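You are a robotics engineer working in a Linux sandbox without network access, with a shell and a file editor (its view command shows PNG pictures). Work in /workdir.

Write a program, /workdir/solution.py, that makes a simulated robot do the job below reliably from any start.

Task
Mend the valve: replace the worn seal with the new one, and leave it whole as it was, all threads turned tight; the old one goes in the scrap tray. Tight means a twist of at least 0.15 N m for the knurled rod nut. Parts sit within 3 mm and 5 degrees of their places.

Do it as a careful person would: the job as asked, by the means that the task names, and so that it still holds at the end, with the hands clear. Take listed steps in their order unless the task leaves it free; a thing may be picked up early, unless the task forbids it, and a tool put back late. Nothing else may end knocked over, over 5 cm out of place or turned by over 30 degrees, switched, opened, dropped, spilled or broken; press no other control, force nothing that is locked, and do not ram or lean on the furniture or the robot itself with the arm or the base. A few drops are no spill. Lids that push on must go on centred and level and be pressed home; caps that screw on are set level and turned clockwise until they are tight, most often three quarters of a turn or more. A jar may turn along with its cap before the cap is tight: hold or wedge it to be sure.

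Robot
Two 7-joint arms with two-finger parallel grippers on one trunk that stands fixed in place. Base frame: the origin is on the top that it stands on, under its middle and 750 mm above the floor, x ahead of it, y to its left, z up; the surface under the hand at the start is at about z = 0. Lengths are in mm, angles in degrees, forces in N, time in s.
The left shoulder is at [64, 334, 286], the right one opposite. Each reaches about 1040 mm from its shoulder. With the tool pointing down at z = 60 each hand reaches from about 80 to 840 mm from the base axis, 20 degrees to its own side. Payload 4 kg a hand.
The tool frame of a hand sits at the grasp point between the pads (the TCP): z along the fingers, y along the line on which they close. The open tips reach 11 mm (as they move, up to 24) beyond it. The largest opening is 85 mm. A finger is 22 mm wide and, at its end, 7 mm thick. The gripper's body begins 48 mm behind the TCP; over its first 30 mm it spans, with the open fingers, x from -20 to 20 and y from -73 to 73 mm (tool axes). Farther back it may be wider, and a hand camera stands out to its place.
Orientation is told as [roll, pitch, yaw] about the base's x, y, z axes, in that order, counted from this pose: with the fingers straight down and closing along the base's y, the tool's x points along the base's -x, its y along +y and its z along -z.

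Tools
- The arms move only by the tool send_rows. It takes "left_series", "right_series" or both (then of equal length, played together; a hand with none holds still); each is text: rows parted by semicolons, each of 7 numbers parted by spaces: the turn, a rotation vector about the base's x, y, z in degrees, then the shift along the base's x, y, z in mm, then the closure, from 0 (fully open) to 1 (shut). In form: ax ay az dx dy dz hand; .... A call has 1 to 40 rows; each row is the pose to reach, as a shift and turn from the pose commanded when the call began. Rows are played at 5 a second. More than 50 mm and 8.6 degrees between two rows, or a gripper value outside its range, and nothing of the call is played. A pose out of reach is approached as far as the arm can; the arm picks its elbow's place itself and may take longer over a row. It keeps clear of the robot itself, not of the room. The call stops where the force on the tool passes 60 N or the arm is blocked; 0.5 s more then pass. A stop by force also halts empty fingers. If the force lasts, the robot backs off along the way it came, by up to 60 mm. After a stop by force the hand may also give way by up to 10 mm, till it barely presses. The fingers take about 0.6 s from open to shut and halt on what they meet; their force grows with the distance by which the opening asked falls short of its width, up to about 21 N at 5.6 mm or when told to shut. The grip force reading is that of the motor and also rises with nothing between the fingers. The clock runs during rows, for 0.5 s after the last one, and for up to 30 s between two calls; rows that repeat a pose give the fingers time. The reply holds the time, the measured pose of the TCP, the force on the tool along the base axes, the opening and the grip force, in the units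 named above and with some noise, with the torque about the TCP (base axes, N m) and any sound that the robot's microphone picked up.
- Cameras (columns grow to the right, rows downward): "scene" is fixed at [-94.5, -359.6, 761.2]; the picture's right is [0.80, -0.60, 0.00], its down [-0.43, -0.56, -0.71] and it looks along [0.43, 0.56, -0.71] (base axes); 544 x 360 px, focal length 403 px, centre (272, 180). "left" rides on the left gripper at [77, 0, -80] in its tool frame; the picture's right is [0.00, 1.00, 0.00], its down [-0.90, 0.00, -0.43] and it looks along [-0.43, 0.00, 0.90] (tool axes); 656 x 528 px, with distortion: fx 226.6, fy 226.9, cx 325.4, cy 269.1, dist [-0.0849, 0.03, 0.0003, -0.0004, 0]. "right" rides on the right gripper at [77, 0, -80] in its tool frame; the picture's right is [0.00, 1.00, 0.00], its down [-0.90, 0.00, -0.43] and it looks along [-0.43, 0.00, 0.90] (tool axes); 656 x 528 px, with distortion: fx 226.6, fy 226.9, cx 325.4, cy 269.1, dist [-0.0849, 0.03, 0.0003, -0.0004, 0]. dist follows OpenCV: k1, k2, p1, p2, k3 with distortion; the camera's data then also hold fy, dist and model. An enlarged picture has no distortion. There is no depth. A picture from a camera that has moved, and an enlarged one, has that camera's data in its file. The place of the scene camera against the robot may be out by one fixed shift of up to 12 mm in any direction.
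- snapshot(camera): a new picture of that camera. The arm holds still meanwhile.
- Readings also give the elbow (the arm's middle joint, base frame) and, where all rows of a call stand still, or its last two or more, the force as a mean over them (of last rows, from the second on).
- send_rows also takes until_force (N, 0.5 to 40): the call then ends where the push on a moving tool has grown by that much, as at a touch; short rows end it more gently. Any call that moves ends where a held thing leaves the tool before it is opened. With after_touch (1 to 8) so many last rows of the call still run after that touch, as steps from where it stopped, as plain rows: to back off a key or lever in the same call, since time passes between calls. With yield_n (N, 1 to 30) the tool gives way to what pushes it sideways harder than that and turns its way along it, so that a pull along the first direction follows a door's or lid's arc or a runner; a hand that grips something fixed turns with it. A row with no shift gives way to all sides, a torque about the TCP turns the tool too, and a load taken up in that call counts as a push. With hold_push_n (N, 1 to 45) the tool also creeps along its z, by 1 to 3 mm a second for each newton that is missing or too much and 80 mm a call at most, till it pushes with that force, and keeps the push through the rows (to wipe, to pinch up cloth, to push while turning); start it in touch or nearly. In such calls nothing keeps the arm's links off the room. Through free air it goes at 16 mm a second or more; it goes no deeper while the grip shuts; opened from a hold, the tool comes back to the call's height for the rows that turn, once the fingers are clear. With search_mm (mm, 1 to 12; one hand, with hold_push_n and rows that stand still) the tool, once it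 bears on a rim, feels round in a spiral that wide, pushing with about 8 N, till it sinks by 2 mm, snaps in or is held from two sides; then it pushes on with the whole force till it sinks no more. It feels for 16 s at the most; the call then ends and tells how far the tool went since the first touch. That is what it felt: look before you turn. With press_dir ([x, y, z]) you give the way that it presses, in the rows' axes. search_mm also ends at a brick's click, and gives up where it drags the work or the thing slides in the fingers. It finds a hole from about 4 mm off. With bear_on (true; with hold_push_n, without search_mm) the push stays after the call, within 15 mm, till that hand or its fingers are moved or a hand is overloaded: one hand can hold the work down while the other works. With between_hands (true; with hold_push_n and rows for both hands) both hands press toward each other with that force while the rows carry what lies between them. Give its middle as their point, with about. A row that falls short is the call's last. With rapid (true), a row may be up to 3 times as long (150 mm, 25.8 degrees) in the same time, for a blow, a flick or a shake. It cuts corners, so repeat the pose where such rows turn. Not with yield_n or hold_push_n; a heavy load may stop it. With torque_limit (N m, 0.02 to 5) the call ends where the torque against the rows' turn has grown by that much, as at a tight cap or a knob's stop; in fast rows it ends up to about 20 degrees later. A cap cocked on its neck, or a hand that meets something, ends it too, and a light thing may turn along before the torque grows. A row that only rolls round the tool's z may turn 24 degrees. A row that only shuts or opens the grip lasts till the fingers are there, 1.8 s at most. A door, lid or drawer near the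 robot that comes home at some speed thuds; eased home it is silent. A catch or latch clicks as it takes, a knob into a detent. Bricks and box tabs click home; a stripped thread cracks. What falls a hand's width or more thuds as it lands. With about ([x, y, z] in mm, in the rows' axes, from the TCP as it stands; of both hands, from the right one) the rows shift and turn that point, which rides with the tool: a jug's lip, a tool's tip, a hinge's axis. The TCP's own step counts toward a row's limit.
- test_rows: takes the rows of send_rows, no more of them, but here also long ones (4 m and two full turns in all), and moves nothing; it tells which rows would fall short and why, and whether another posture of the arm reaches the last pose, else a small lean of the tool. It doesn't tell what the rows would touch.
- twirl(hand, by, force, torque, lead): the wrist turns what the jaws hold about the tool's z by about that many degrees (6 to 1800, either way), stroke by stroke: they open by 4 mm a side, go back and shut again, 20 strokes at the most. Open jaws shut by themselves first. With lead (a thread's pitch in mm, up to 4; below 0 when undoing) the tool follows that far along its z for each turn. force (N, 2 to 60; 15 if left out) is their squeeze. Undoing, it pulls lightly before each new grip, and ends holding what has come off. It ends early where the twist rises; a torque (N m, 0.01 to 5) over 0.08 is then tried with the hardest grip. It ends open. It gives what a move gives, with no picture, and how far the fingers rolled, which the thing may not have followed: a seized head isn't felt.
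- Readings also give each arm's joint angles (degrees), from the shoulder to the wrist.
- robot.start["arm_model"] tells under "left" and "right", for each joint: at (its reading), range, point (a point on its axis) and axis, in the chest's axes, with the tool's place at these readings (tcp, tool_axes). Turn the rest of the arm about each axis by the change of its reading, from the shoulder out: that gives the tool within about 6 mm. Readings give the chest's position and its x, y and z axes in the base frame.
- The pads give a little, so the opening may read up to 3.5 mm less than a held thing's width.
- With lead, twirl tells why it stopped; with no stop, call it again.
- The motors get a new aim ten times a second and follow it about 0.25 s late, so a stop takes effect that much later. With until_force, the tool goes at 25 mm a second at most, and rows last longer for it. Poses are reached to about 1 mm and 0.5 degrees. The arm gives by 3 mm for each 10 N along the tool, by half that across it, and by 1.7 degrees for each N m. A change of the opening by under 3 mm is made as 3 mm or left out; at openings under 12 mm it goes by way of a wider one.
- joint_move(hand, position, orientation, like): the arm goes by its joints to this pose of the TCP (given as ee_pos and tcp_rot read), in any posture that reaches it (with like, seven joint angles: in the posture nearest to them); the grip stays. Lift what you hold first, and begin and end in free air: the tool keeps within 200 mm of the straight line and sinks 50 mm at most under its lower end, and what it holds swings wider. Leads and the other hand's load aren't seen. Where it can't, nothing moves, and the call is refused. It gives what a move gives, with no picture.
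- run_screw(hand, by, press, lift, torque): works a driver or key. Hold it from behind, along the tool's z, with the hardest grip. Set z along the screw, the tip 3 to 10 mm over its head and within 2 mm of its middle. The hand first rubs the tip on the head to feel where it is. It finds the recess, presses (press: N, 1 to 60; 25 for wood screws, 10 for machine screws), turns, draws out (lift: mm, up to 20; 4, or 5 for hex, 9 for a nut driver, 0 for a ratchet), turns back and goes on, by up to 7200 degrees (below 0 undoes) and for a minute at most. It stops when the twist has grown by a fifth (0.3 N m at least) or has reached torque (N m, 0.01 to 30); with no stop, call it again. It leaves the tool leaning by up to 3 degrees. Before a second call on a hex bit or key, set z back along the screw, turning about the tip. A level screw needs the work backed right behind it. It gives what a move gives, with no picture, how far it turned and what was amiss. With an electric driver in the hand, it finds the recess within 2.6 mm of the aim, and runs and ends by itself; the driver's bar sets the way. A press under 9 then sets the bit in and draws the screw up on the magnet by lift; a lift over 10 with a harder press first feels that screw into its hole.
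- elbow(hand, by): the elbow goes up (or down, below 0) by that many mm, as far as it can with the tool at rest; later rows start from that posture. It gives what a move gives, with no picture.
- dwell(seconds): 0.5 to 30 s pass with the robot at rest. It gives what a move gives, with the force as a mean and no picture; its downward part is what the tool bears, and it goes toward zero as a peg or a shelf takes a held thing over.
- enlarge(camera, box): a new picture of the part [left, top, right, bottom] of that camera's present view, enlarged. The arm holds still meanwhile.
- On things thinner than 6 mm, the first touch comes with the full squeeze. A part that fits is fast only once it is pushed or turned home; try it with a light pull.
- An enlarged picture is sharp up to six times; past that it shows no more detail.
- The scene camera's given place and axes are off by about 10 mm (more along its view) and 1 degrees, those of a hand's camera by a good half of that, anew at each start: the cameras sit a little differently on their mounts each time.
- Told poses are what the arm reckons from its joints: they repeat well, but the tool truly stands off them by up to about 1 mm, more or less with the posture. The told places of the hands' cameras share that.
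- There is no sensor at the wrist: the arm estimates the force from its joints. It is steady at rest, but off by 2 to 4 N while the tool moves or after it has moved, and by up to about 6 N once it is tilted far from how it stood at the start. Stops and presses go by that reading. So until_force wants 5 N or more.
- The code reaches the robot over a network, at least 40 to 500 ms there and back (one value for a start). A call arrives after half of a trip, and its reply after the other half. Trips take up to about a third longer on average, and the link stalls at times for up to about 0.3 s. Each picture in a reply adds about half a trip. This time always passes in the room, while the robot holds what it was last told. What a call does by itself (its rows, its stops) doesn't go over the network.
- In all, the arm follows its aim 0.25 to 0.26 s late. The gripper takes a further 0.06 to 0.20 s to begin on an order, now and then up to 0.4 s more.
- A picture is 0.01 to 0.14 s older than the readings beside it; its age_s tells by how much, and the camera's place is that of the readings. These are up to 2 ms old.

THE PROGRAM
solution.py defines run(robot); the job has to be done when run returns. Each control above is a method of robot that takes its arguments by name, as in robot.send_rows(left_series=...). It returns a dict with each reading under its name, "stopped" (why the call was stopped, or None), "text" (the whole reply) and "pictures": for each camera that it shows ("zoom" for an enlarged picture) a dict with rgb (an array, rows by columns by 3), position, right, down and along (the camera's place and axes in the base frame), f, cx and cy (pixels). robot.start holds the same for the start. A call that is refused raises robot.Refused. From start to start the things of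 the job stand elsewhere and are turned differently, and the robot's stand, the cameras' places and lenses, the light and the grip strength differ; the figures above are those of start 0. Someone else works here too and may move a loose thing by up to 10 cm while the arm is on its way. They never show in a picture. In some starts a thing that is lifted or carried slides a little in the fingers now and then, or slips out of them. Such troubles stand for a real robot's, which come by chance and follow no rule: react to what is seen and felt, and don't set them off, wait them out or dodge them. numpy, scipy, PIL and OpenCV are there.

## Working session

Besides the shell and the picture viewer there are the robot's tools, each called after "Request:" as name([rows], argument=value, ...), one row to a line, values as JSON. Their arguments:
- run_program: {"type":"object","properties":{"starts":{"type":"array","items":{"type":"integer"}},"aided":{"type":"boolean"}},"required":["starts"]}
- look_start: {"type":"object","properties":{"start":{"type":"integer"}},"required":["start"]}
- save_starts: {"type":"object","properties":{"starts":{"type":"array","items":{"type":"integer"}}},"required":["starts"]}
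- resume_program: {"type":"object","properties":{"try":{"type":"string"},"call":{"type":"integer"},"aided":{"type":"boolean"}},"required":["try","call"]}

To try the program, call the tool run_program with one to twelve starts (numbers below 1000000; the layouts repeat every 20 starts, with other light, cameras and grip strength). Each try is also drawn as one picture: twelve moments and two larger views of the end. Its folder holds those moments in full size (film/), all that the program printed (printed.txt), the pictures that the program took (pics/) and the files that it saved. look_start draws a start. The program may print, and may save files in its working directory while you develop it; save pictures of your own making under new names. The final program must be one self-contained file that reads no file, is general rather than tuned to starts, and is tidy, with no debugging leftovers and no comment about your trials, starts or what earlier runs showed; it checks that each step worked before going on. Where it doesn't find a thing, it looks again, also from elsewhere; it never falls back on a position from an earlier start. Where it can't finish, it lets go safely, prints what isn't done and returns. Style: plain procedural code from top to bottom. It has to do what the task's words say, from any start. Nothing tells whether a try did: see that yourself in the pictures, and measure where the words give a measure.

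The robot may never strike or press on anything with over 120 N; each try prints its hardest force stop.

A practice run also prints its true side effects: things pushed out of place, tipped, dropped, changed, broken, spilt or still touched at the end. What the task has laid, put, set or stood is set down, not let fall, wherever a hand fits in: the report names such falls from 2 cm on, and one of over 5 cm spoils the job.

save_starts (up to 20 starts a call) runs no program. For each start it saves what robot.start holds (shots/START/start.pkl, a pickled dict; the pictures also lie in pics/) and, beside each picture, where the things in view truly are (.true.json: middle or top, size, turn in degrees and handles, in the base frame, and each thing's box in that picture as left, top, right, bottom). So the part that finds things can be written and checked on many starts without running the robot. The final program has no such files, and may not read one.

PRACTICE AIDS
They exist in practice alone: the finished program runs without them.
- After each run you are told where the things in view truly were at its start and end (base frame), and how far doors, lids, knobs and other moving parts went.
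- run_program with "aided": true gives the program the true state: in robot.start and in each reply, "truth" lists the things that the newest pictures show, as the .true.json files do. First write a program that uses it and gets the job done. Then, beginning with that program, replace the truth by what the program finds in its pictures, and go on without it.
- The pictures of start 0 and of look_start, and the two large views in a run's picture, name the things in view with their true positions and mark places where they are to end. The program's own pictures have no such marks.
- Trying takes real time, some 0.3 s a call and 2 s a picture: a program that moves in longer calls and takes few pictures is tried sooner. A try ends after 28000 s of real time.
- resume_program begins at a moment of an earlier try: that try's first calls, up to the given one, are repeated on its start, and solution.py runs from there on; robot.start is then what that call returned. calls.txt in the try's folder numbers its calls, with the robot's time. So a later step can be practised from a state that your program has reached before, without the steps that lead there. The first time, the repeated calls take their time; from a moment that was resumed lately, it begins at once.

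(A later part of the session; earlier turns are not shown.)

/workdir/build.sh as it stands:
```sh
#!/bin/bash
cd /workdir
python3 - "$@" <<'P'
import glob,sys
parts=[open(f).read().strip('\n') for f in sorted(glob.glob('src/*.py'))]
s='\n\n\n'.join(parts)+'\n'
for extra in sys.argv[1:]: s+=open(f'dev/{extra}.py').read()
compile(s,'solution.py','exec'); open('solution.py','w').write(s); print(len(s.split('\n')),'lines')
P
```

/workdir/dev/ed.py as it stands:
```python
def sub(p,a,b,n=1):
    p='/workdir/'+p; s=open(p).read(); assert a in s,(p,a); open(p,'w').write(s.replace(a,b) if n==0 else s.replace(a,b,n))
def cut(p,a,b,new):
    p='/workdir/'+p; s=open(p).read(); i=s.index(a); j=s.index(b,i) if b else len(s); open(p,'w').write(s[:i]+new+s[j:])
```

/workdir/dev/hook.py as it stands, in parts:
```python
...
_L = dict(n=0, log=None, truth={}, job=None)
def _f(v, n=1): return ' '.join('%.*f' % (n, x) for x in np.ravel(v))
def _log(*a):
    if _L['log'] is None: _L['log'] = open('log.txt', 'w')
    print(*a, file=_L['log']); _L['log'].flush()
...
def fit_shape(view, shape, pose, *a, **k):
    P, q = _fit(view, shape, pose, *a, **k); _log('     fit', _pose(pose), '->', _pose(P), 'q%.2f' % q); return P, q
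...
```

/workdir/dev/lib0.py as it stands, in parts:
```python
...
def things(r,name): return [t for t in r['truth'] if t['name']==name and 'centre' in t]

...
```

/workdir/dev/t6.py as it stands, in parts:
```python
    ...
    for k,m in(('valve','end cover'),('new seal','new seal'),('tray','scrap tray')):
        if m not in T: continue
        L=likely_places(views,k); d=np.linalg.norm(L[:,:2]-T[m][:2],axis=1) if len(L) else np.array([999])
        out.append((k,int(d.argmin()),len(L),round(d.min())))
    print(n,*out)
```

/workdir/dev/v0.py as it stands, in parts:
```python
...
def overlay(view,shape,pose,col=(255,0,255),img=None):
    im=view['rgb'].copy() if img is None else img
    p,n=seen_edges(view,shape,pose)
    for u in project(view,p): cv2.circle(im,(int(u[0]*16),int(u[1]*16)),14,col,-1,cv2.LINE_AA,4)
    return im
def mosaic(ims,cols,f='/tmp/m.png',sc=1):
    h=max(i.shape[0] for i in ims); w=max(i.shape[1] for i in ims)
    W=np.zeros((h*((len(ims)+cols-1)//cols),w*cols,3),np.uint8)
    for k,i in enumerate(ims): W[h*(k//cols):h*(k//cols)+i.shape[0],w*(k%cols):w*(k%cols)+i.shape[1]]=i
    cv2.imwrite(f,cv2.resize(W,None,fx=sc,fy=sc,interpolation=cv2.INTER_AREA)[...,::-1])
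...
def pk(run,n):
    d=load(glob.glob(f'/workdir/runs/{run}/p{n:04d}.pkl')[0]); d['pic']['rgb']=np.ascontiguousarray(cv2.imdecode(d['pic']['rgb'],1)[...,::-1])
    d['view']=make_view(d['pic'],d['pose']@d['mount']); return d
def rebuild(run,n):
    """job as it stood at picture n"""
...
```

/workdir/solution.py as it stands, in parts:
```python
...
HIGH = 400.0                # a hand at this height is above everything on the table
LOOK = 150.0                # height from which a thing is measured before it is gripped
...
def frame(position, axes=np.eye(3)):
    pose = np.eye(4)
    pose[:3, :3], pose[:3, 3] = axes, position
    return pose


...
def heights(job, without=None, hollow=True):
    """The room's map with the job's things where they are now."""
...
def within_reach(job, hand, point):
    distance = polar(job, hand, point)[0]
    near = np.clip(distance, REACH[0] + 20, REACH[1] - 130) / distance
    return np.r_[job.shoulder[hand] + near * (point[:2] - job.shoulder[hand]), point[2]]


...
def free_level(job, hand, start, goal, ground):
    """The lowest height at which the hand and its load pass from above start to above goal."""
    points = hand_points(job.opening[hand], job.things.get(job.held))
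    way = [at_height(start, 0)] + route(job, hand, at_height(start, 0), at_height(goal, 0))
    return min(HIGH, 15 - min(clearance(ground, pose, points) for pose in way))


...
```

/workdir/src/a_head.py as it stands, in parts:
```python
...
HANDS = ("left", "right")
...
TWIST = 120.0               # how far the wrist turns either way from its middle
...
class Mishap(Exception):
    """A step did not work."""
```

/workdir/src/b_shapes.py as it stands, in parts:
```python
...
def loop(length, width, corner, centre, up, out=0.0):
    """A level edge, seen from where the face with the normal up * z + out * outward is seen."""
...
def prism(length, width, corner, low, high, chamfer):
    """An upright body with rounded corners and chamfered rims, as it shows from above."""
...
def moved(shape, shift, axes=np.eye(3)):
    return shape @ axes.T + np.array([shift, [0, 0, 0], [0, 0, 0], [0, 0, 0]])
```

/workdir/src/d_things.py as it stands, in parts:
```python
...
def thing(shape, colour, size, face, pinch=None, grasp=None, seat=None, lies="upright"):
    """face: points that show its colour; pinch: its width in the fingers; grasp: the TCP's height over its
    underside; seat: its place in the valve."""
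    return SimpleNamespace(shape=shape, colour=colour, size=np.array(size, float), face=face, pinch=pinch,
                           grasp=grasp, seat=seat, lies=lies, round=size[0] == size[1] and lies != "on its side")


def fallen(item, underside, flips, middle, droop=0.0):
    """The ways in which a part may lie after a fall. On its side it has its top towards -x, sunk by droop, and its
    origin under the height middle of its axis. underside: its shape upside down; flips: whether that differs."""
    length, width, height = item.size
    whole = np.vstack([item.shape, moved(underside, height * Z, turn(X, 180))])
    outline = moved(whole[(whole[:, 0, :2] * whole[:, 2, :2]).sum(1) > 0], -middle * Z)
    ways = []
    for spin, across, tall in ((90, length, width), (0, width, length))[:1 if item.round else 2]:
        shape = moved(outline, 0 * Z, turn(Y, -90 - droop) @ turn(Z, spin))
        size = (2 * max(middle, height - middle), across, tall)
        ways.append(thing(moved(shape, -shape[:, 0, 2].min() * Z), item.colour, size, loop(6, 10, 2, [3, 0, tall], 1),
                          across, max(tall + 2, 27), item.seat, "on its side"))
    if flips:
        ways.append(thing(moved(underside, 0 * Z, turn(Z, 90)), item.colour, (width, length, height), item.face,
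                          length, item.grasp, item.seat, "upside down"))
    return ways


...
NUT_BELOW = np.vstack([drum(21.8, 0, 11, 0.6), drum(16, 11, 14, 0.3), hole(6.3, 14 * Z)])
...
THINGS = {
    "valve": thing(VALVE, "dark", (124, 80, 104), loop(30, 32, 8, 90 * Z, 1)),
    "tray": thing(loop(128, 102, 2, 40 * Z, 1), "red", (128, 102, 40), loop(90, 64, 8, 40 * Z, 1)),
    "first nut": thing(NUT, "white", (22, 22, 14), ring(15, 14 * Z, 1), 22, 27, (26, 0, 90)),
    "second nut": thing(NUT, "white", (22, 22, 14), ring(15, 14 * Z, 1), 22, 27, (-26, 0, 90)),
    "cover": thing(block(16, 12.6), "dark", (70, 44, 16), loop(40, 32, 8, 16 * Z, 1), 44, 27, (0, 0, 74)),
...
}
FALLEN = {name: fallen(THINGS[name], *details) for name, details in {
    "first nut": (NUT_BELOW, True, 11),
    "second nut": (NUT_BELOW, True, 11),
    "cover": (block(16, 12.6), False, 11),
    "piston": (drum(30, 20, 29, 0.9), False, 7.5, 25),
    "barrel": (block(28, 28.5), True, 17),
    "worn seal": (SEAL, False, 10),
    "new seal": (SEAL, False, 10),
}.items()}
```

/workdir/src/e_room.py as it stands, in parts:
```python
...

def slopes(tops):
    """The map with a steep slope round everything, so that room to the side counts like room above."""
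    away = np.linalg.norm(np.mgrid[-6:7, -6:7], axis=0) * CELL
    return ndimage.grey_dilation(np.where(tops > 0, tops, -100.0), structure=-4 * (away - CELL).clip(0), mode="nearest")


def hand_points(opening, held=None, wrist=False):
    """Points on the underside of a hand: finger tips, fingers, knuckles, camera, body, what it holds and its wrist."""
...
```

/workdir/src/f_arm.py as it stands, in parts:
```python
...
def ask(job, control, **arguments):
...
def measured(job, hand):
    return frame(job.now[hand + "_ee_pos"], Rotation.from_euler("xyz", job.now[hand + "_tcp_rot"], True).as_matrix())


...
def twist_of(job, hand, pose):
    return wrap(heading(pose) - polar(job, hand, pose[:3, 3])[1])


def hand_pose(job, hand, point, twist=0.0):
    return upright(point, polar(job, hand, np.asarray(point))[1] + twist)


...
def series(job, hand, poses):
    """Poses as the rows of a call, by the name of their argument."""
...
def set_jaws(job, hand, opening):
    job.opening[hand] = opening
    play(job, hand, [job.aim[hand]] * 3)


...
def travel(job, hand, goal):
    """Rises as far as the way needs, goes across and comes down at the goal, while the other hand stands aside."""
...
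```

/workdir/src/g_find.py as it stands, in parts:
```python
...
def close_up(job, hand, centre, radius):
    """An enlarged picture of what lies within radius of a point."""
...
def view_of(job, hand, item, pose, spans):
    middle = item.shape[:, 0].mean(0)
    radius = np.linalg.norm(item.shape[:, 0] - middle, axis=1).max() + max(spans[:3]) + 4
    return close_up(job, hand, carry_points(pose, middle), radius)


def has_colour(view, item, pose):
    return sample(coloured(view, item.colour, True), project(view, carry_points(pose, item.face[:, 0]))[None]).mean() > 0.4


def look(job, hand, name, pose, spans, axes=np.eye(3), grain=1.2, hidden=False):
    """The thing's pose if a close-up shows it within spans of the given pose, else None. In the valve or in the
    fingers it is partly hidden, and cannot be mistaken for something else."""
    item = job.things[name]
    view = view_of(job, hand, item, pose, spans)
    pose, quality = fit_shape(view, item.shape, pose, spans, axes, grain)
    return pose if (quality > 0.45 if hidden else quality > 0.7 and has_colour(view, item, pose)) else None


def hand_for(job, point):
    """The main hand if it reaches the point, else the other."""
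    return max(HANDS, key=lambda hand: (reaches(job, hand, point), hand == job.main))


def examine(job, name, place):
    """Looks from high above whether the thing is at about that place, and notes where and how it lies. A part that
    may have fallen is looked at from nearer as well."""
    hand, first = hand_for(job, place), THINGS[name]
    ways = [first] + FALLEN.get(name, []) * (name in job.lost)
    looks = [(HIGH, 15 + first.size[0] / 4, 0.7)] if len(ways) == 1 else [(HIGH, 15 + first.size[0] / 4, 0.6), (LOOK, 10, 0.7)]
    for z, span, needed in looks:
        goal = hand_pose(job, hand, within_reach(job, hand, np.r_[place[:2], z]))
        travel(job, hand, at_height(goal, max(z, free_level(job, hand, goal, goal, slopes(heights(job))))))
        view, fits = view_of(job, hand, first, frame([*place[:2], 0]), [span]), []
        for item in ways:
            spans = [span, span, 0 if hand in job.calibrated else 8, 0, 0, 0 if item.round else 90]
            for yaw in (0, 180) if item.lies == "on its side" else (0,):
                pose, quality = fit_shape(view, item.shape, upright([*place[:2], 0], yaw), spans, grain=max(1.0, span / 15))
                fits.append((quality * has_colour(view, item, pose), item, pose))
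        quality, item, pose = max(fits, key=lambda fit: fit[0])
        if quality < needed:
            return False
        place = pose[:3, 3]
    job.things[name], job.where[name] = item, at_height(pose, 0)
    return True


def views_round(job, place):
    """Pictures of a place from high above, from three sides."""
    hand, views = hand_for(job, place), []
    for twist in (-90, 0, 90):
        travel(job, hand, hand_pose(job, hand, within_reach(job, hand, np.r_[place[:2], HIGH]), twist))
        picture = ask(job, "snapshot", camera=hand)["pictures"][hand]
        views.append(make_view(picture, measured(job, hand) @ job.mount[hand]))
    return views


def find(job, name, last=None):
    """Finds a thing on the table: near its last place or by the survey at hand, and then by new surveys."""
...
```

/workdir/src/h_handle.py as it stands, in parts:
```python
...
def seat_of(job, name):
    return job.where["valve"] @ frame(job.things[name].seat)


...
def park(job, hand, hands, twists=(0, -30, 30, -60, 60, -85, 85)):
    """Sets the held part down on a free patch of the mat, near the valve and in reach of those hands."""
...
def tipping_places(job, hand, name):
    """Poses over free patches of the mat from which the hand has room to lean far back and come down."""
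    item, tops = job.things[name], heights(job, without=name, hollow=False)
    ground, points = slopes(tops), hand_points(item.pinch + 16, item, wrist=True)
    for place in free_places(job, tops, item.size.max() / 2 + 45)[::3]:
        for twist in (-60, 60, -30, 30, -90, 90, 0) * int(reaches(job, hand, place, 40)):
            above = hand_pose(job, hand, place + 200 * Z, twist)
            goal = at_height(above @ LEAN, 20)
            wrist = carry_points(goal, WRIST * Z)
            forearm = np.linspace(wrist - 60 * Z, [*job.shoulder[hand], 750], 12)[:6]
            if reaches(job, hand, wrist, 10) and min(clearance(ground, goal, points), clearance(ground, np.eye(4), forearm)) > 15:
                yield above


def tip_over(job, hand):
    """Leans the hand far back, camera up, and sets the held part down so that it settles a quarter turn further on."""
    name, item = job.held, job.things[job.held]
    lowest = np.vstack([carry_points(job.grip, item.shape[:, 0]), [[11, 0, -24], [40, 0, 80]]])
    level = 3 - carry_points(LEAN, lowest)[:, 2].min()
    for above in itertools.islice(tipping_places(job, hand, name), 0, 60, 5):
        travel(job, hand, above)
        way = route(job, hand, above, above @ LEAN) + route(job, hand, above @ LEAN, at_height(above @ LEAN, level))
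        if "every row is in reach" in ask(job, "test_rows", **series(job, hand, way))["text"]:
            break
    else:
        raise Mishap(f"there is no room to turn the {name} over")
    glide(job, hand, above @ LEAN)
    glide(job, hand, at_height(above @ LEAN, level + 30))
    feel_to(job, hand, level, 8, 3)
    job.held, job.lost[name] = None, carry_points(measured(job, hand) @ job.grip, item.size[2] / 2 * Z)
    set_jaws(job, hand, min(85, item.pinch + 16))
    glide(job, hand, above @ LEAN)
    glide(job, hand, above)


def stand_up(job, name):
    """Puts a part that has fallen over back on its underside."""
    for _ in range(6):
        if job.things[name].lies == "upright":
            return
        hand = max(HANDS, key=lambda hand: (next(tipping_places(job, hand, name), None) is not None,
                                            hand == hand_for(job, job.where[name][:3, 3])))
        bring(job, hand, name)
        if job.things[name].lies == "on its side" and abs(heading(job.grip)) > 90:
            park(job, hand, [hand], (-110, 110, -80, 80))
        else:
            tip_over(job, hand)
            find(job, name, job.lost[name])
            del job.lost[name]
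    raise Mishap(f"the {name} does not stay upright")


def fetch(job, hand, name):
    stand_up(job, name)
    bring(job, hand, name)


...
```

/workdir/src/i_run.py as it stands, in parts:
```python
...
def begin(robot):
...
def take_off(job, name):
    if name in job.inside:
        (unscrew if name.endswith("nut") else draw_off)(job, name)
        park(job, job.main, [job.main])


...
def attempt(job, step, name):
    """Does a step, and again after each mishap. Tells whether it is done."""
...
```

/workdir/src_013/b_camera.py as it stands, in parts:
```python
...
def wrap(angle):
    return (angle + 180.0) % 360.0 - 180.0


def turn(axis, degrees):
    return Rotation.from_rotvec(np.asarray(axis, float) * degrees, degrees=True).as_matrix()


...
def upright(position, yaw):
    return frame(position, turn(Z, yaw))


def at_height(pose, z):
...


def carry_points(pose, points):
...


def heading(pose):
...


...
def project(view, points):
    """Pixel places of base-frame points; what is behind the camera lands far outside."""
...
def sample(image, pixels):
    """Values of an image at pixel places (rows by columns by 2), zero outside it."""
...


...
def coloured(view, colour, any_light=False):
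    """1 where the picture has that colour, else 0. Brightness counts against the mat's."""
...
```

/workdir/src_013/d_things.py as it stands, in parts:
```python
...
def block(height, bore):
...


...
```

View /tmp/m.png

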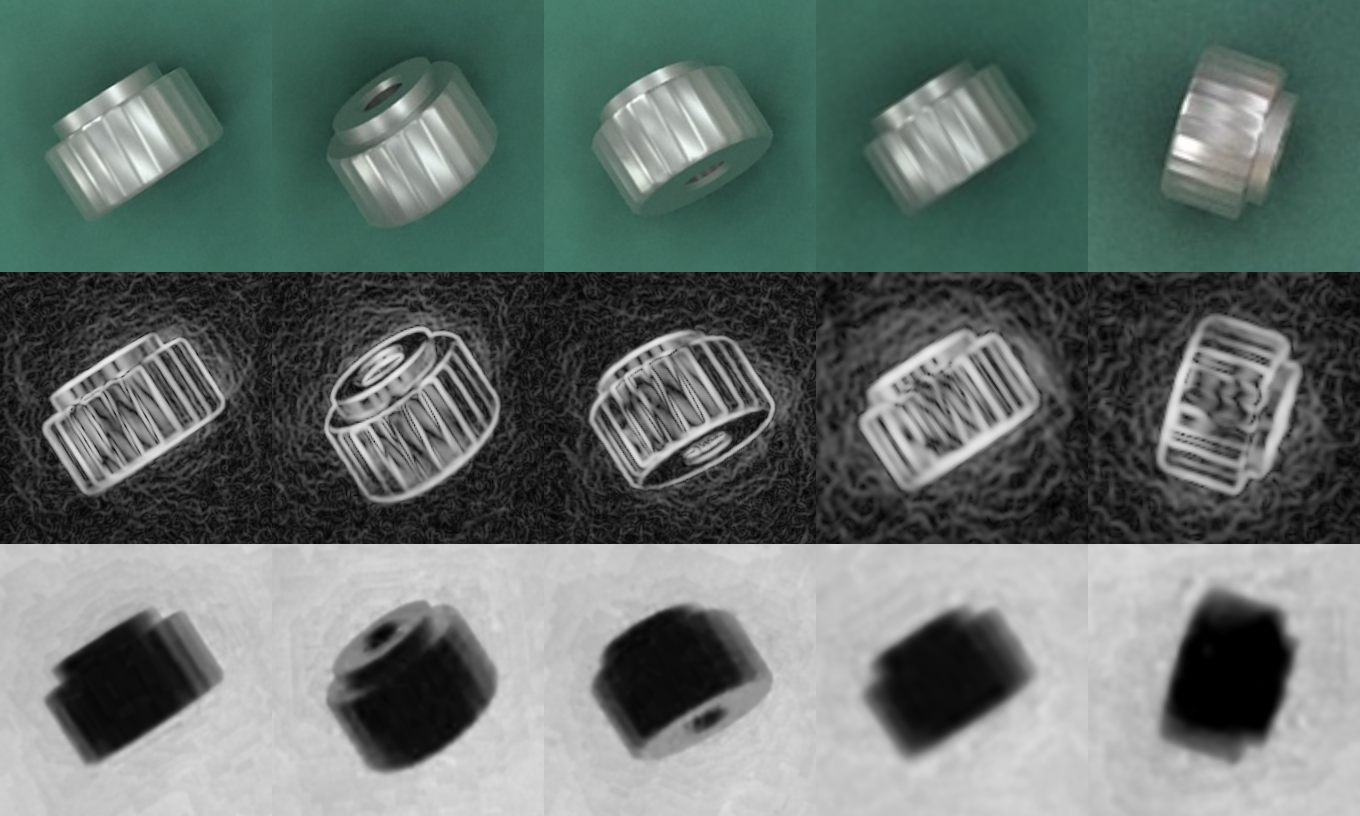

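```bash
cd /workdir; python3 - <<'P'
exec(open('/workdir/dev/ed.py').read())
cut('src/d_things.py','def fallen','NUT = ','''def fallen(item, bodies, middle, underside=None, droop=0.0):
    """The ways in which a part may lie after a fall. On its side it has its top towards -x, sunk by droop, and its
    origin under the height middle of its axis. underside: its shape upside down, where that looks different."""
    length, width, height = item.size
    outline = np.vstack([prism(*body, 0.2) for body in bodies])
    outline = moved(outline[outline[:, 2, :2].any(1)], -middle * Z)
    ways = []
    for spin, across, tall in ((90, length, width), (0, width, length))[:1 if item.round else 2]:
        shape = moved(outline, 0 * Z, turn(Y, -90 - droop) @ turn(Z, spin))
        size = (2 * max(middle, height - middle), across, tall)
        ways.append(thing(moved(shape, -shape[:, 0, 2].min() * Z), item.colour, size, loop(6, 10, 2, [3, 0, tall], 1),
                          across, max(tall + 2, 27), item.seat, "on its side"))
    if underside is not None:
        ways.append(thing(moved(underside, 0 * Z, turn(Z, 90)), item.colour, (width, length, height), item.face,
                          length, item.grasp, item.seat, "upside down"))
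    return ways


''')
cut('src/d_things.py','FALLEN = ',None,'''FALLEN = {
    **dict.fromkeys(("first nut", "second nut"),
                    fallen(THINGS["first nut"], [(21.8, 21.8, 10.9, 3, 14), (16, 16, 8, 0, 3)], 11, NUT_BELOW)),
    "cover": fallen(THINGS["cover"], [(70, 44, 4.5, 0, 16)], 11),
    "piston": fallen(THINGS["piston"], [(30, 30, 15, 0, 9), (12, 12, 6, 9, 29)], 7.5, droop=25),
    "barrel": fallen(THINGS["barrel"], [(70, 44, 4.5, 0, 28)], 17, block(28, 28.5)),
    **{name: fallen(THINGS[name], [(28, 28, 14, 0, 14)], 10) for name in ("worn seal", "new seal")},
}
''')
sub('src/g_find.py','def look(','''def over_mat(view, item, pose):
    """The share of a part's outline that has bare mat just inside it. The mat's tint is the same in light and shade."""
    if "bare" not in view:
        light = np.log(cv2.GaussianBlur(view["rgb"].astype(np.float32), (0, 0), 1.1) + 8.0)
        tint = light[..., 1] - light[..., 0]
        usual = np.median(np.append(tint[coloured(view, "mat") > 0], 0.5))
        view["bare"] = (np.abs(tint - usual) < 0.12 * usual).astype(np.float32)
    rims = item.shape[(item.shape[:, 2, :2].any(1) | (item.lies == "on its side")) & ~item.shape[:, 3].any(1)]
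    return sample(view["bare"], project(view, carry_points(pose, rims[:, 0] - rims[:, 2]))[None]).mean()


def look(''')
cut('src/g_find.py','            spans = [span, span, 0 if hand','        quality, item, pose = max','''            sector = 45 if item.lies == "on its side" else 360 if item.round else 180
            spans = [span, span, 0 if hand in job.calibrated else 8, 0, 0, 0 if item.round else sector / 2]
            for yaw in range(0, 360 if item.lies == "on its side" else 1, sector):
                pose, quality = fit_shape(view, item.shape, upright([*place[:2], 0], yaw), spans, grain=max(1.0, span / 15))
                fits.append(((quality - over_mat(view, item, pose)) * has_colour(view, item, pose), item, pose))
''')
sub('src/e_room.py','def slopes(tops):','def slopes(tops, cells=6):')
sub('src/e_room.py','np.mgrid[-6:7, -6:7]','np.mgrid[-cells:cells + 1, -cells:cells + 1]')
sub('src/h_handle.py','ground, points = slopes(tops), hand_points(item.pinch + 16, item, wrist=True)','ground, points = slopes(tops, 2), hand_points(item.pinch + 16, item, wrist=True)')
P
cat > dev/t7.py <<'P'
exec(open('/workdir/dev/v0.py').read())
def cls(v,name,place,span):
    out=[];t=time.time()
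    for it in [THINGS[name]]+FALLEN[name]:
        sector = 45 if it.lies == "on its side" else 360 if it.round else 180
        for yaw in range(0, 360 if it.lies == "on its side" else 1, sector):
            P,q=fit_shape(v,it.shape,upright([*place,0],yaw),[span,span,0,0,0,0 if it.round else sector/2],grain=max(1,span/15)); m=over_mat(v,it,P)
            out.append((q-m,'%s %.0f %.2f-%.2f%s'%(it.lies[:6],heading(P),q,m,'' if has_colour(v,it,P) else 'x')))
    o=[]
    for s,x in sorted(out,reverse=True):
        if not any(x.split()[:2]==y.split()[:2] for y in o): o.append(x)
    return o[:4],round(time.time()-t)
P
python3 - <<'P'
exec(open('/workdir/dev/t7.py').read())
for r,n in (('014_start0',313),('014_start2',307)):
    job=rebuild(r,n); nm=job.held
    for h in HANDS:
        L=list(tipping_places(job,h,nm)); print(r,h,len(L),[(p[:2,3].round().tolist(),round(twist_of(job,h,p))) for p in L[:60:20]])
for n,name,pl in ((240,'first nut',(295,172)),(229,'first nut',(295,172)),(231,'first nut',(295,172)),(244,'first nut',(295,172)),(98,'new seal',(327,75)),(131,'new seal',(327,93)),(385,'cover',(374,206)),(421,'cover',(367,204)),(505,'barrel',(381,-140)),(465,'piston',(380,-200)),(467,'piston',(380,-200))):
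    print(n,name,*cls(pk('014_start4',n)['view'],name,pl,10))
print(cls(pk('013_start0',219)['view'],'first nut',(104,130),20))
P
```

```text
014_start0 left 194 [([370.0, 350.0], -60), ([360.0, 440.0], -60), ([410.0, 470.0], -60)]
014_start0 right 5 [([500.0, -320.0], -60)]
014_start2 left 23 [([380.0, -140.0], 60), ([30.0, -130.0], -90)]
014_start2 right 2 [([510.0, -170.0], -30)]
240 first nut ['on its -123 0.87-0.00', 'upside 0 0.69-0.20', 'uprigh 0 0.62-0.27'] 0
229 first nut ['on its -123 0.90-0.00', 'upside 0 0.59-0.08', 'uprigh 0 0.58-0.18'] 0
231 first nut ['on its -124 0.78-0.00', 'upside 0 0.54-0.14', 'uprigh 0 0.56-0.23'] 0
244 first nut ['on its -123 0.88-0.00', 'upside 0 0.49-0.28', 'uprigh 0 0.50-0.36'] 0
98 new seal ['on its -100 0.94-0.01', 'uprigh 0 0.40-0.28'] 0
131 new seal ['uprigh 0 0.99-0.00', 'on its -110 0.45-0.09'] 0
385 cover ['on its 100 0.98-0.00', 'uprigh 10 0.34-0.37'] 3
421 cover ['uprigh -19 1.00-0.01', 'on its -109 0.65-0.15'] 3
505 barrel ['on its 99 0.94-0.00', 'upside -81 0.40-0.35', 'uprigh 9 0.40-0.35'] 4
465 piston ['on its -89 0.70-0.15', 'uprigh 0 0.58-0.16'] 0
467 piston ['on its -89 0.72-0.00x', 'uprigh 0 0.48-0.28x'] 0
(['on its 18 0.81-0.00', 'upside 0 0.59-0.16', 'uprigh 0 0.58-0.25'], 1)
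```

```bash
cd /workdir; sed -i 's/x.split()\[:2\]==y.split()\[:2\]/x.split()[:-1]==y.split()[:-1]/' dev/t7.py; python3 - <<'P'
exec(open('/workdir/dev/t7.py').read())
for n in (240,229,231,244): print(n,cls(pk('014_start4',n)['view'],'first nut',(295,172),10)[0][:3])
print(cls(pk('013_start0',219)['view'],'first nut',(104,130),20)[0][:3])
ims=[]
for n in (465,467,505):
    v=pk('014_start4',n)['view']; it=FALLEN['piston'][0]
    P,q=fit_shape(v,it.shape,upright([380,-200,0],-90),[25,25,0,0,0,10]); 
    P2,q2=fit_shape(v,it.shape,P,[2,2,0,0,8,3],axes=P[:3,:3],free=[1,1,0,0,1,1]); print(P[:3,3].round(1),round(q,2),round(q2,2),Rotation.from_matrix(P[:3,:3].T@P2[:3,:3]).as_rotvec(True).round(1),has_colour(v,it,P),over_mat(v,it,P))
    im=overlay(v,it.shape,P); 
    for u in project(v,carry_points(P,it.face[:,0])): cv2.circle(im,tuple(u.astype(int).tolist()),2,(255,255,255),-1)
    u=project(v,carry_points(P,[0,0,15])).astype(int); ims.append(cv2.resize(im[max(0,u[1]-130):u[1]+130,max(0,u[0]-130):u[0]+130],None,fx=1.5,fy=1.5))
mosaic(ims,3)
P
```

```text
240 ['on its -123 0.87-0.00', 'on its 57 0.75-0.25', 'upside 0 0.69-0.20']
229 ['on its -123 0.90-0.00', 'on its 58 0.70-0.08', 'upside 0 0.59-0.08']
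231 ['on its -124 0.78-0.00', 'on its 59 0.71-0.15', 'on its -117 0.61-0.12']
244 ['on its -123 0.88-0.00', 'on its 58 0.70-0.37', 'on its 128 0.53-0.22']
['on its 18 0.81-0.00', 'on its -162 0.69-0.21', 'upside 0 0.59-0.16']
[ 377.2 -194.1    0. ] 0.69 0.59 [-0.   7.6  1.9] True 0.19342673
[ 378.1 -199.     0. ] 0.72 0.79 [ 0.1 -3.1  0.3] False 0.0
[ 377.4 -198.5    0. ] 0.82 0.8 [ 0.1 16.7 -8.4] False 0.0017510776
```

View /tmp/m.png

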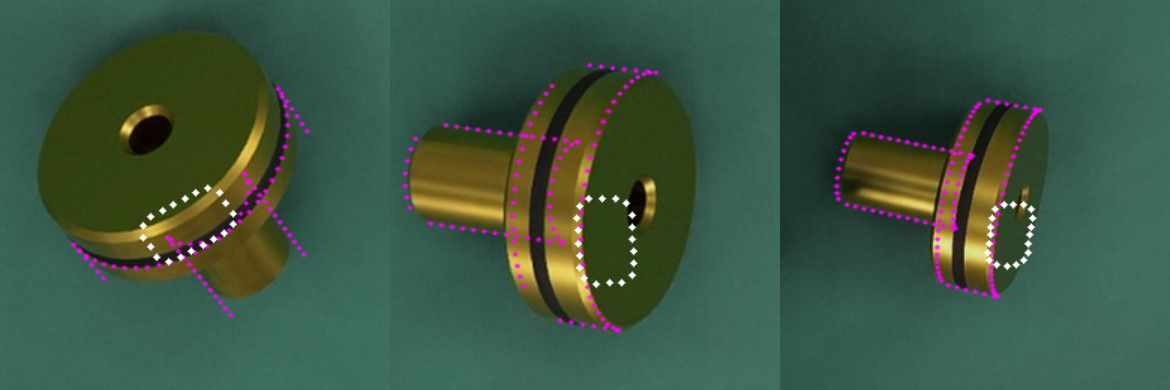

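```bash
cd /workdir; python3 - <<'P'
exec(open('/workdir/dev/ed.py').read())
cut('src/d_things.py','    outline = np.vstack([prism','    if underside is not None','''    outline = np.vstack([prism(*body, 0.2) for body in bodies])
    outline = np.vstack([outline[outline[:, 2, :2].any(1)], loop(*bodies[0][:3], bodies[0][3] * Z, -1)])
    ways = []
    for spin, across, tall in ((90, length, width), (0, width, length))[:1 if item.round else 2]:
        shape = moved(moved(outline, -middle * Z), 0 * Z, turn(Y, -90 - droop) @ turn(Z, spin))
        shape = moved(shape, -shape[:, 0, 2].min() * Z)
        ways.append(thing(shape, item.colour, (2 * max(middle, height - middle), across, tall),
                          shape[shape[:, 2, 2] > 0.8] * [0.7, 0.7, 1], across, max(tall + 2, 27), item.seat, "on its side"))
''')
sub('src/d_things.py','[(21.8, 21.8, 10.9, 3, 14), (16, 16, 8, 0, 3)]','[(16, 16, 8, 0, 3), (21.8, 21.8, 10.9, 3, 14)]')
sub('src/g_find.py','''item.shape[(item.shape[:, 2, :2].any(1) | (item.lies == "on its side")) & ~item.shape[:, 3].any(1)]''','''item.shape[(item.shape[:, 2, :2].any(1)) & ~item.shape[:, 3].any(1)]''')
sub('src/g_find.py','(item.shape[:, 2, :2].any(1)) &','item.shape[:, 2, :2].any(1) &')
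cut('src/h_handle.py','        else:\n            tip_over(job, hand)','    raise Mishap(f"the {name} does not stay','''            continue
        tip_over(job, hand)
        yaw = heading(job.aim[hand])
        find(job, name, job.lost[name])
        del job.lost[name]
        # On its side a block looks the same from both ends, but its top can only point the way that the camera did.
        if not THINGS[name].round and job.things[name].lies == "on its side" and abs(wrap(heading(job.where[name]) - yaw)) > 90:
            job.where[name] = job.where[name] @ upright(6 * X, 180)
''')
P
python3 - <<'P'
exec(open('/workdir/dev/t7.py').read())
for n,name,pl in ((240,'first nut',(295,172)),(229,'first nut',(295,172)),(231,'first nut',(295,172)),(244,'first nut',(295,172)),(98,'new seal',(327,75)),(385,'cover',(374,206)),(505,'barrel',(381,-140)),(465,'piston',(380,-200)),(467,'piston',(380,-200)),(505,'piston',(380,-200))):
    print(n,name,cls(pk('014_start4',n)['view'],name,pl,10)[0][:3])
P
```

```text
240 first nut ['on its -123 0.87-0.00', 'upside 0 0.69-0.20', 'on its 73 0.59-0.10']
229 first nut ['on its -123 0.86-0.00', 'on its 58 0.70-0.11', 'upside 0 0.59-0.08']
231 first nut ['on its -124 0.78-0.00', 'on its -117 0.61-0.12', 'on its -173 0.50-0.08']
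244 first nut ['on its -123 0.88-0.00', 'on its 128 0.53-0.18', 'on its 160 0.46-0.19']
98 new seal ['on its 80 0.92-0.00', 'on its -102 0.90-0.01', 'on its -106 0.58-0.23']
385 cover ['on its 100 0.98-0.00', 'on its -80 0.98-0.03', 'uprigh 10 0.34-0.37']
505 barrel ['on its 99 0.94-0.01', 'on its -81 0.95-0.03', 'on its 100 0.62-0.24']
465 piston ['on its -89 0.87-0.00', 'on its -112 0.61-0.17', 'uprigh 0 0.58-0.16']
467 piston ['on its -91 0.83-0.00', 'on its 142 0.51-0.15', 'on its -68 0.55-0.21x']
505 piston ['on its -90 0.84-0.00', 'on its 141 0.57-0.09', 'on its 13 0.52-0.38']
```

```bash
cd /workdir; cat > dev/x_drop.py <<'P'


# ======== experiment: drops at random moments of a carry
import random as _rnd
_D = dict(rows=None, n=0, p=0.75, armed=False, limit=16)
_play = play
def play(job, hand, poses, **options):
    moving = np.linalg.norm(poses[-1][:3, 3] - job.aim[hand][:3, 3]) > 2
    if job.held and hand == job.holder and _D['rows'] is not None and moving and 'hold_push_n' not in options:
        step = 1 if 'until_force' not in options else 0.35
        if _D['rows'] < len(poses) * step:
            k = int(_D['rows'] / step); _D['rows'] = None; _D['n'] += 1; name = job.held
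            poses = list(poses[:k + 4]); key = hand + '_series'
            rows = series(job, hand, poses)[key].split('; ')
            rows = rows[:k] + [' '.join(r.split()[:6] + ['%.3f' % max(0, 1 - (job.things[name].pinch + 14) / 85)]) for r in rows[k:]]
            rel = (np.linalg.inv(job.where['valve']) @ poses[min(k, len(poses) - 1)])[:3, 3]
            ask(job, 'send_rows', **{key: '; '.join(rows + rows[-1:])}, **options); job.aim[hand] = measured(job, hand)
            _log('## DROP', _D['n'], name, 'at', _f(rel, 0), 'base', _f(job.aim[hand][:3, 3], 0))
            if job.aim[hand][2, 3] > 140: set_jaws(job, hand, 0)
            else: job.opening[hand] = job.things[name].pinch + 14
            raise Mishap('forced drop')
        _D['rows'] -= len(poses) * step
    return _play(job, hand, poses, **options)
_take = take_hold
def take_hold(job, hand, name, pose):
    _take(job, hand, name, pose); _D['rows'] = None
    if _D['armed'] and _rnd.random() < _D['p']: _D['rows'] = _rnd.uniform(2, 30); _D['armed'] = False
_recover = recover
def recover(job):
    names = list(job.lost) + ([job.held] if job.held else [])
    _recover(job)
    for n in names: _log('## FOUND', n, 'inside' if n in job.inside else (job.things[n].lies, _f((np.linalg.inv(job.where['valve']) @ job.where[n])[:2, 3], 0)) if n in job.where else '?')
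def _nut(job, name):
    fetch(job, job.main, name) if name not in job.inside else take_off(job, name)
    if job.held:
        travel(job, job.main, at_height(hand_pose(job, job.main, seat_of(job, name)[:3, 3], TWIST), 146)); park(job, job.main, [job.main])
_find = find
class _Stop(Exception): pass
def find(job, name, last=None):
    try: _find(job, name, last)
    except Mishap as m:
        if 'not to be found' in str(m):
            _log('## UNFOUND', name)
            for tw in (-90, 0, 90):
                travel(job, job.main, hand_pose(job, job.main, job.where['valve'][:3, 3] + 220 * Z, tw)); close_up(job, job.main, job.where['valve'][:3, 3] + 40 * Z, 110)
            _log('## TRUTH', _L['T']); raise _Stop(name)
        raise
def run(robot):
    job = begin(robot); _rnd.seed(int(robot.start['left_ee_pos'][0] * 10) + int(_time.time()))
    global print
    say = print; print = lambda *a, **k: None
    try:
        steps = [(get_ready, 'things'), (take_off, 'first nut'), (take_off, 'second nut')]
        cycle = [(_nut, 'first nut'), (take_off, 'cover'), (take_off, 'piston'), (_nut, 'second nut'), (take_off, 'barrel'), (take_off, 'worn seal'), (put_on, 'new seal'), (_nut, 'first nut'), (put_on, 'barrel'), (put_on, 'piston'), (put_on, 'cover')]
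        steps += cycle + [(s, {'worn seal': 'new seal', 'new seal': 'worn seal'}.get(n, n)) for s, n in cycle]
        for step, name in steps:
            _D['armed'] = True
            if not attempt(job, step, name): say('FAILED', step.__name__, name); break
            if _D['n'] >= _D['limit'] or job.now['time_s'] > 2300: break
    except _Stop as e: say('STOP', e)
    except Exception as e:
        _log(_tb.format_exc()); say('EXC', repr(e)[:200])
    say('drops', _D['n'])
P
./build.sh hook x_drop
```

```text
1299 lines
```

Request:
run_program(starts=[1,6,10], aided=true)

```text
start 1: the program ran to its end; ended at 56 s after 29 calls; force stops 0; side effects: none; picture: runs/015_start1/film.png
truly, at the start (base frame, mm): new seal middle [148.0, 147.0, 7.0], turned -136.0 degrees; air barrel middle [240.0, 72.0, 60.0], turned -90.0 degrees; brass piston middle [240.0, 72.0, 76.0], turned -90.0 degrees; end cover middle [240.0, 72.0, 82.0], turned -90.0 degrees; knurled rod nut middle [240.0, 98.0, 97.0], turned -90.0 degrees; knurled rod nut middle [240.0, 46.0, 97.0], turned -90.0 degrees; scrap tray top [240.0, -118.0, 4.0], turned -69.0 degrees; valve leaflet middle [443.0, -46.0, 133.0], turned -91.0 degrees; scrap tray middle [240.0, -118.0, 20.0], turned -69.0 degrees; parts box middle [690.0, 542.0, 23.0], turned -97.0 degrees
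truly, at the end (base frame, mm): new seal middle [148.0, 147.0, 7.0], turned -136.0 degrees; air barrel middle [240.0, 72.0, 60.0], turned -90.0 degrees; end cover middle [240.0, 72.0, 82.0], turned -90.0 degrees; knurled rod nut middle [240.0, 98.0, 97.0], turned -90.0 degrees; knurled rod nut middle [240.0, 46.0, 97.0], turned -90.0 degrees; scrap tray top [240.0, -118.0, 4.0], turned -69.0 degrees; valve leaflet middle [443.0, -46.0, 133.0], turned -91.0 degrees; scrap tray middle [240.0, -118.0, 20.0], turned -69.0 degrees
EXC error("OpenCV(4.12.0) /io/opencv/modules/imgproc/src/imgwarp.cpp:1703: error: (-215:Assertion failed) !_map1.empty() in function 'remap'\n")
drops 0

start 6: the program ran to its end; ended at 53 s after 28 calls; force stops 0; side effects: none; picture: runs/015_start6/film.png
truly, at the start (base frame, mm): new seal middle [73.0, 76.0, 7.0], turned 145.0 degrees; air barrel middle [240.0, 122.0, 60.0], turned -90.0 degrees; brass piston middle [240.0, 122.0, 76.0], turned -90.0 degrees; end cover middle [240.0, 122.0, 82.0], turned -90.0 degrees; knurled rod nut middle [240.0, 148.0, 97.0], turned -90.0 degrees; knurled rod nut middle [240.0, 96.0, 97.0], turned -90.0 degrees; scrap tray top [310.0, -95.0, 4.0], turned -59.0 degrees; valve leaflet middle [568.0, 54.0, 133.0], turned -107.0 degrees; scrap tray middle [310.0, -95.0, 20.0], turned -59.0 degrees
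truly, at the end (base frame, mm): new seal middle [73.0, 76.0, 7.0], turned 145.0 degrees; air barrel middle [240.0, 122.0, 60.0], turned -90.0 degrees; end cover middle [240.0, 122.0, 82.0], turned -90.0 degrees; knurled rod nut middle [240.0, 148.0, 97.0], turned -90.0 degrees; knurled rod nut middle [240.0, 96.0, 97.0], turned -90.0 degrees; scrap tray top [310.0, -95.0, 4.0], turned -59.0 degrees; scrap tray middle [310.0, -95.0, 20.0], turned -59.0 degrees; valve leaflet middle [568.0, 54.0, 133.0], turned -107.0 degrees
EXC error("OpenCV(4.12.0) /io/opencv/modules/imgproc/src/imgwarp.cpp:1703: error: (-215:Assertion failed) !_map1.empty() in function 'remap'\n")
drops 0

start 10: the program ran to its end; ended at 56 s after 28 calls; force stops 0; side effects: none; picture: runs/015_start10/film.png
truly, at the start (base frame, mm): new seal middle [121.0, 141.0, 7.0], turned 54.0 degrees; air barrel middle [240.0, 122.0, 60.0], turned -90.0 degrees; brass piston middle [240.0, 122.0, 76.0], turned -90.0 degrees; end cover middle [240.0, 122.0, 82.0], turned -90.0 degrees; knurled rod nut middle [240.0, 148.0, 97.0], turned -90.0 degrees; knurled rod nut middle [240.0, 96.0, 97.0], turned -90.0 degrees; scrap tray top [151.0, -54.0, 4.0], turned -76.0 degrees; valve leaflet middle [447.0, 83.0, 133.0], turned -91.0 degrees; scrap tray middle [151.0, -54.0, 20.0], turned -76.0 degrees; parts box middle [690.0, 592.0, 23.0], turned -97.0 degrees
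truly, at the end (base frame, mm): new seal middle [121.0, 141.0, 7.0], turned 54.0 degrees; air barrel middle [240.0, 122.0, 60.0], turned -90.0 degrees; end cover middle [240.0, 122.0, 82.0], turned -90.0 degrees; knurled rod nut middle [240.0, 148.0, 97.0], turned -90.0 degrees; knurled rod nut middle [240.0, 96.0, 97.0], turned -90.0 degrees; scrap tray top [151.0, -54.0, 4.0], turned -76.0 degrees; scrap tray middle [151.0, -54.0, 20.0], turned -76.0 degrees; valve leaflet middle [447.0, 83.0, 133.0], turned -91.0 degrees
EXC error("OpenCV(4.12.0) /io/opencv/modules/imgproc/src/imgwarp.cpp:1703: error: (-215:Assertion failed) !_map1.empty() in function 'remap'\n")
drops 0
```

```bash
cd /workdir; python3 - <<'P'
exec(open('/workdir/dev/ed.py').read())
cut('src/g_find.py','def examine(','def views_round','''def recognise(view, ways, place, span, depth):
    """Which of the ways to lie fits a picture best within span of a place: its score, the way and its pose."""
    fits = []
    for item in ways:
        sector = 45 if item.lies == "on its side" else 0 if item.round else 180
        for yaw in range(0, 360, sector) if item.lies == "on its side" else (0,):
            pose, score = fit_shape(view, item.shape, upright([*place[:2], 0], yaw), [span, span, depth, 0, 0, sector / 2],
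                                    grain=max(1.0, span / 15))
            if len(ways) > 1:
                score -= over_mat(view, item, pose)
            fits.append((score * has_colour(view, item, pose), item, pose))
    return max(fits, key=lambda fit: fit[0])


def examine(job, name, place):
    """Looks from high above whether the thing is at about that place, and notes where and how it lies. A part that
    may have fallen is looked at from nearer as well."""
    hand, ways = hand_for(job, place), [THINGS[name]] + FALLEN.get(name, []) * (name in job.lost)
    wide = 15 + ways[0].size[0] / 4
    for z, span, needed in [(HIGH, wide, 0.6), (LOOK, 10, 0.7)] if len(ways) > 1 else [(HIGH, wide, 0.7)]:
        goal = hand_pose(job, hand, within_reach(job, hand, np.r_[place[:2], z]))
        travel(job, hand, at_height(goal, max(z, free_level(job, hand, goal, goal, slopes(heights(job))))))
        view = view_of(job, hand, ways[0], frame([*place[:2], 0]), [span])
        score, item, pose = recognise(view, ways, place, span, 0 if hand in job.calibrated else 8)
        if score < needed:
            return False
        place = pose[:3, 3]
    job.things[name], job.where[name] = item, at_height(pose, 0)
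    return True


''')
P
./build.sh hook x_drop; python3 -m pyflakes solution.py 2>&1 | grep -v "redefinition" | head
python3 - <<'P'
exec(open('/workdir/dev/v0.py').read())
v=pk('015_start1',29)['view']; s,i,P=recognise(v,[THINGS['valve']],np.array([240,72,0]),46,8); print(s,P[:3,3])
v=pk('014_start4',240)['view']; s,i,P=recognise(v,[THINGS['first nut']]+FALLEN['first nut'],np.array([296,172,0]),20,0); print(s,i.lies,P[:3,3])
P
```

```text
1306 lines
python3.13: No module named pyflakes
0.0 [261.2649361   31.1303794   -7.11310689]
0.87419826 on its side [296.14726334 174.55523668   0.        ]
```

Request:
run_program(starts=[1,6,10], aided=true)

```text
start 1: the program ran to its end; ended at 694 s after 325 calls; force stops 0; side effects: gv barrel is still touched; picture: runs/016_start1/film.png
truly, at the start (base frame, mm): new seal middle [148.0, 147.0, 7.0], turned -136.0 degrees; air barrel middle [240.0, 72.0, 60.0], turned -90.0 degrees; brass piston middle [240.0, 72.0, 76.0], turned -90.0 degrees; end cover middle [240.0, 72.0, 82.0], turned -90.0 degrees; knurled rod nut middle [240.0, 98.0, 97.0], turned -90.0 degrees; knurled rod nut middle [240.0, 46.0, 97.0], turned -90.0 degrees; scrap tray top [240.0, -118.0, 4.0], turned -69.0 degrees; valve leaflet middle [443.0, -46.0, 133.0], turned -91.0 degrees; scrap tray middle [240.0, -118.0, 20.0], turned -69.0 degrees; parts box middle [690.0, 542.0, 23.0], turned -97.0 degrees
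truly, at the end (base frame, mm): new seal middle [148.0, 147.0, 7.0], turned -136.0 degrees; air barrel middle [240.0, 72.0, 133.0], turned -90.0 degrees; brass piston middle [150.0, -8.0, 15.0], turned 177.0 degrees; end cover middle [311.0, 229.0, 8.0], turned -84.0 degrees; knurled rod nut middle [240.0, 250.0, 7.0], turned 119.0 degrees; knurled rod nut middle [241.0, 180.0, 7.0], turned 80.0 degrees; worn seal middle [240.0, 72.0, 49.0], turned -90.0 degrees; scrap tray top [240.0, -118.0, 4.0], turned -69.0 degrees; scrap tray middle [240.0, -118.0, 20.0], turned -69.0 degrees; valve leaflet middle [443.0, -46.0, 133.0], turned -91.0 degrees
FAILED take_off barrel
drops 3

start 6: the program ran to its end; ended at 2451 s after 1250 calls; force stops 0; side effects: gv cover was dropped, not set down; gv piston was dropped, not set down; picture: runs/016_start6/film.png
truly, at the start (base frame, mm): new seal middle [73.0, 76.0, 7.0], turned 145.0 degrees; air barrel middle [240.0, 122.0, 60.0], turned -90.0 degrees; brass piston middle [240.0, 122.0, 76.0], turned -90.0 degrees; end cover middle [240.0, 122.0, 82.0], turned -90.0 degrees; knurled rod nut middle [240.0, 148.0, 97.0], turned -90.0 degrees; knurled rod nut middle [240.0, 96.0, 97.0], turned -90.0 degrees; scrap tray top [310.0, -95.0, 4.0], turned -59.0 degrees; valve leaflet middle [568.0, 54.0, 133.0], turned -107.0 degrees; scrap tray middle [310.0, -95.0, 20.0], turned -59.0 degrees
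truly, at the end (base frame, mm): new seal middle [390.0, 131.0, 7.0], turned -119.0 degrees; air barrel middle [360.0, 40.0, 14.0], turned -159.0 degrees; brass piston middle [191.0, 36.0, 11.0], turned 70.0 degrees; end cover middle [350.0, 201.0, 8.0], turned -118.0 degrees; knurled rod nut middle [150.0, 140.0, 7.0], turned -179.0 degrees; knurled rod nut middle [250.0, 230.0, 7.0], turned -162.0 degrees; worn seal middle [240.0, 122.0, 49.0], turned -90.0 degrees; scrap tray top [310.0, -95.0, 4.0], turned -59.0 degrees; scrap tray middle [310.0, -95.0, 20.0], turned -59.0 degrees; valve leaflet middle [581.0, 51.0, 133.0], turned -107.0 degrees
drops 14

start 10: the program ran to its end; ended at 930 s after 468 calls; force stops 0; side effects: none; picture: runs/016_start10/film.png
truly, at the start (base frame, mm): new seal middle [121.0, 141.0, 7.0], turned 54.0 degrees; air barrel middle [240.0, 122.0, 60.0], turned -90.0 degrees; brass piston middle [240.0, 122.0, 76.0], turned -90.0 degrees; end cover middle [240.0, 122.0, 82.0], turned -90.0 degrees; knurled rod nut middle [240.0, 148.0, 97.0], turned -90.0 degrees; knurled rod nut middle [240.0, 96.0, 97.0], turned -90.0 degrees; scrap tray top [151.0, -54.0, 4.0], turned -76.0 degrees; valve leaflet middle [447.0, 83.0, 133.0], turned -91.0 degrees; scrap tray middle [151.0, -54.0, 20.0], turned -76.0 degrees; parts box middle [690.0, 592.0, 23.0], turned -97.0 degrees
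truly, at the end (base frame, mm): new seal middle [121.0, 141.0, 7.0], turned 54.0 degrees; air barrel middle [240.0, 122.0, 60.0], turned -90.0 degrees; brass piston middle [169.0, 315.0, 15.0], turned 163.0 degrees; end cover middle [288.0, 21.0, 8.0], turned 99.0 degrees; knurled rod nut middle [301.0, 270.0, 7.0], turned 120.0 degrees; knurled rod nut middle [570.0, -317.0, 11.0], turned 171.0 degrees; scrap tray top [151.0, -54.0, 4.0], turned -76.0 degrees; valve leaflet middle [450.0, 83.0, 133.0], turned -91.0 degrees; scrap tray middle [151.0, -54.0, 20.0], turned -76.0 degrees
STOP second nut
drops 4
```

```bash
cd /workdir; for s in 1 6 10; do echo == $s; grep -E "^##|MISHAP|>> tip_over|^ +seen" runs/016_start$s/log.txt | grep -v "forced drop" | sed -E 's/^ +seen (True|False) ([a-z ]+) \[.*/  seen \1 \2/; s/MISHAP //; s/; the commanded.*//' | cut -c1-130 | uniq -c | sed -E 's/^ +1 //' | tr '\n' '|' | sed 's/|## DROP/\n## DROP/g'; echo; done | cut -c1-700
```

```text
== 1

== 6

== 10
```

```bash
cd /workdir; ls runs | tail -5; ls runs/016_start1 | head -5; wc -l runs/016_start*/log.txt; du -sh runs/016_start*; cat runs/016_start10/printed.txt | head
```

```text
015_start10
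015_start6
016_start1
016_start10
016_start6
calls.txt
film
film.png
log.txt
p0008.pkl
0 runs/016_start1/log.txt
0 runs/016_start10/log.txt
0 runs/016_start6/log.txt
0 total
40M	runs/016_start1
70M	runs/016_start10
131M	runs/016_start6
STOP second nut
drops 4
```

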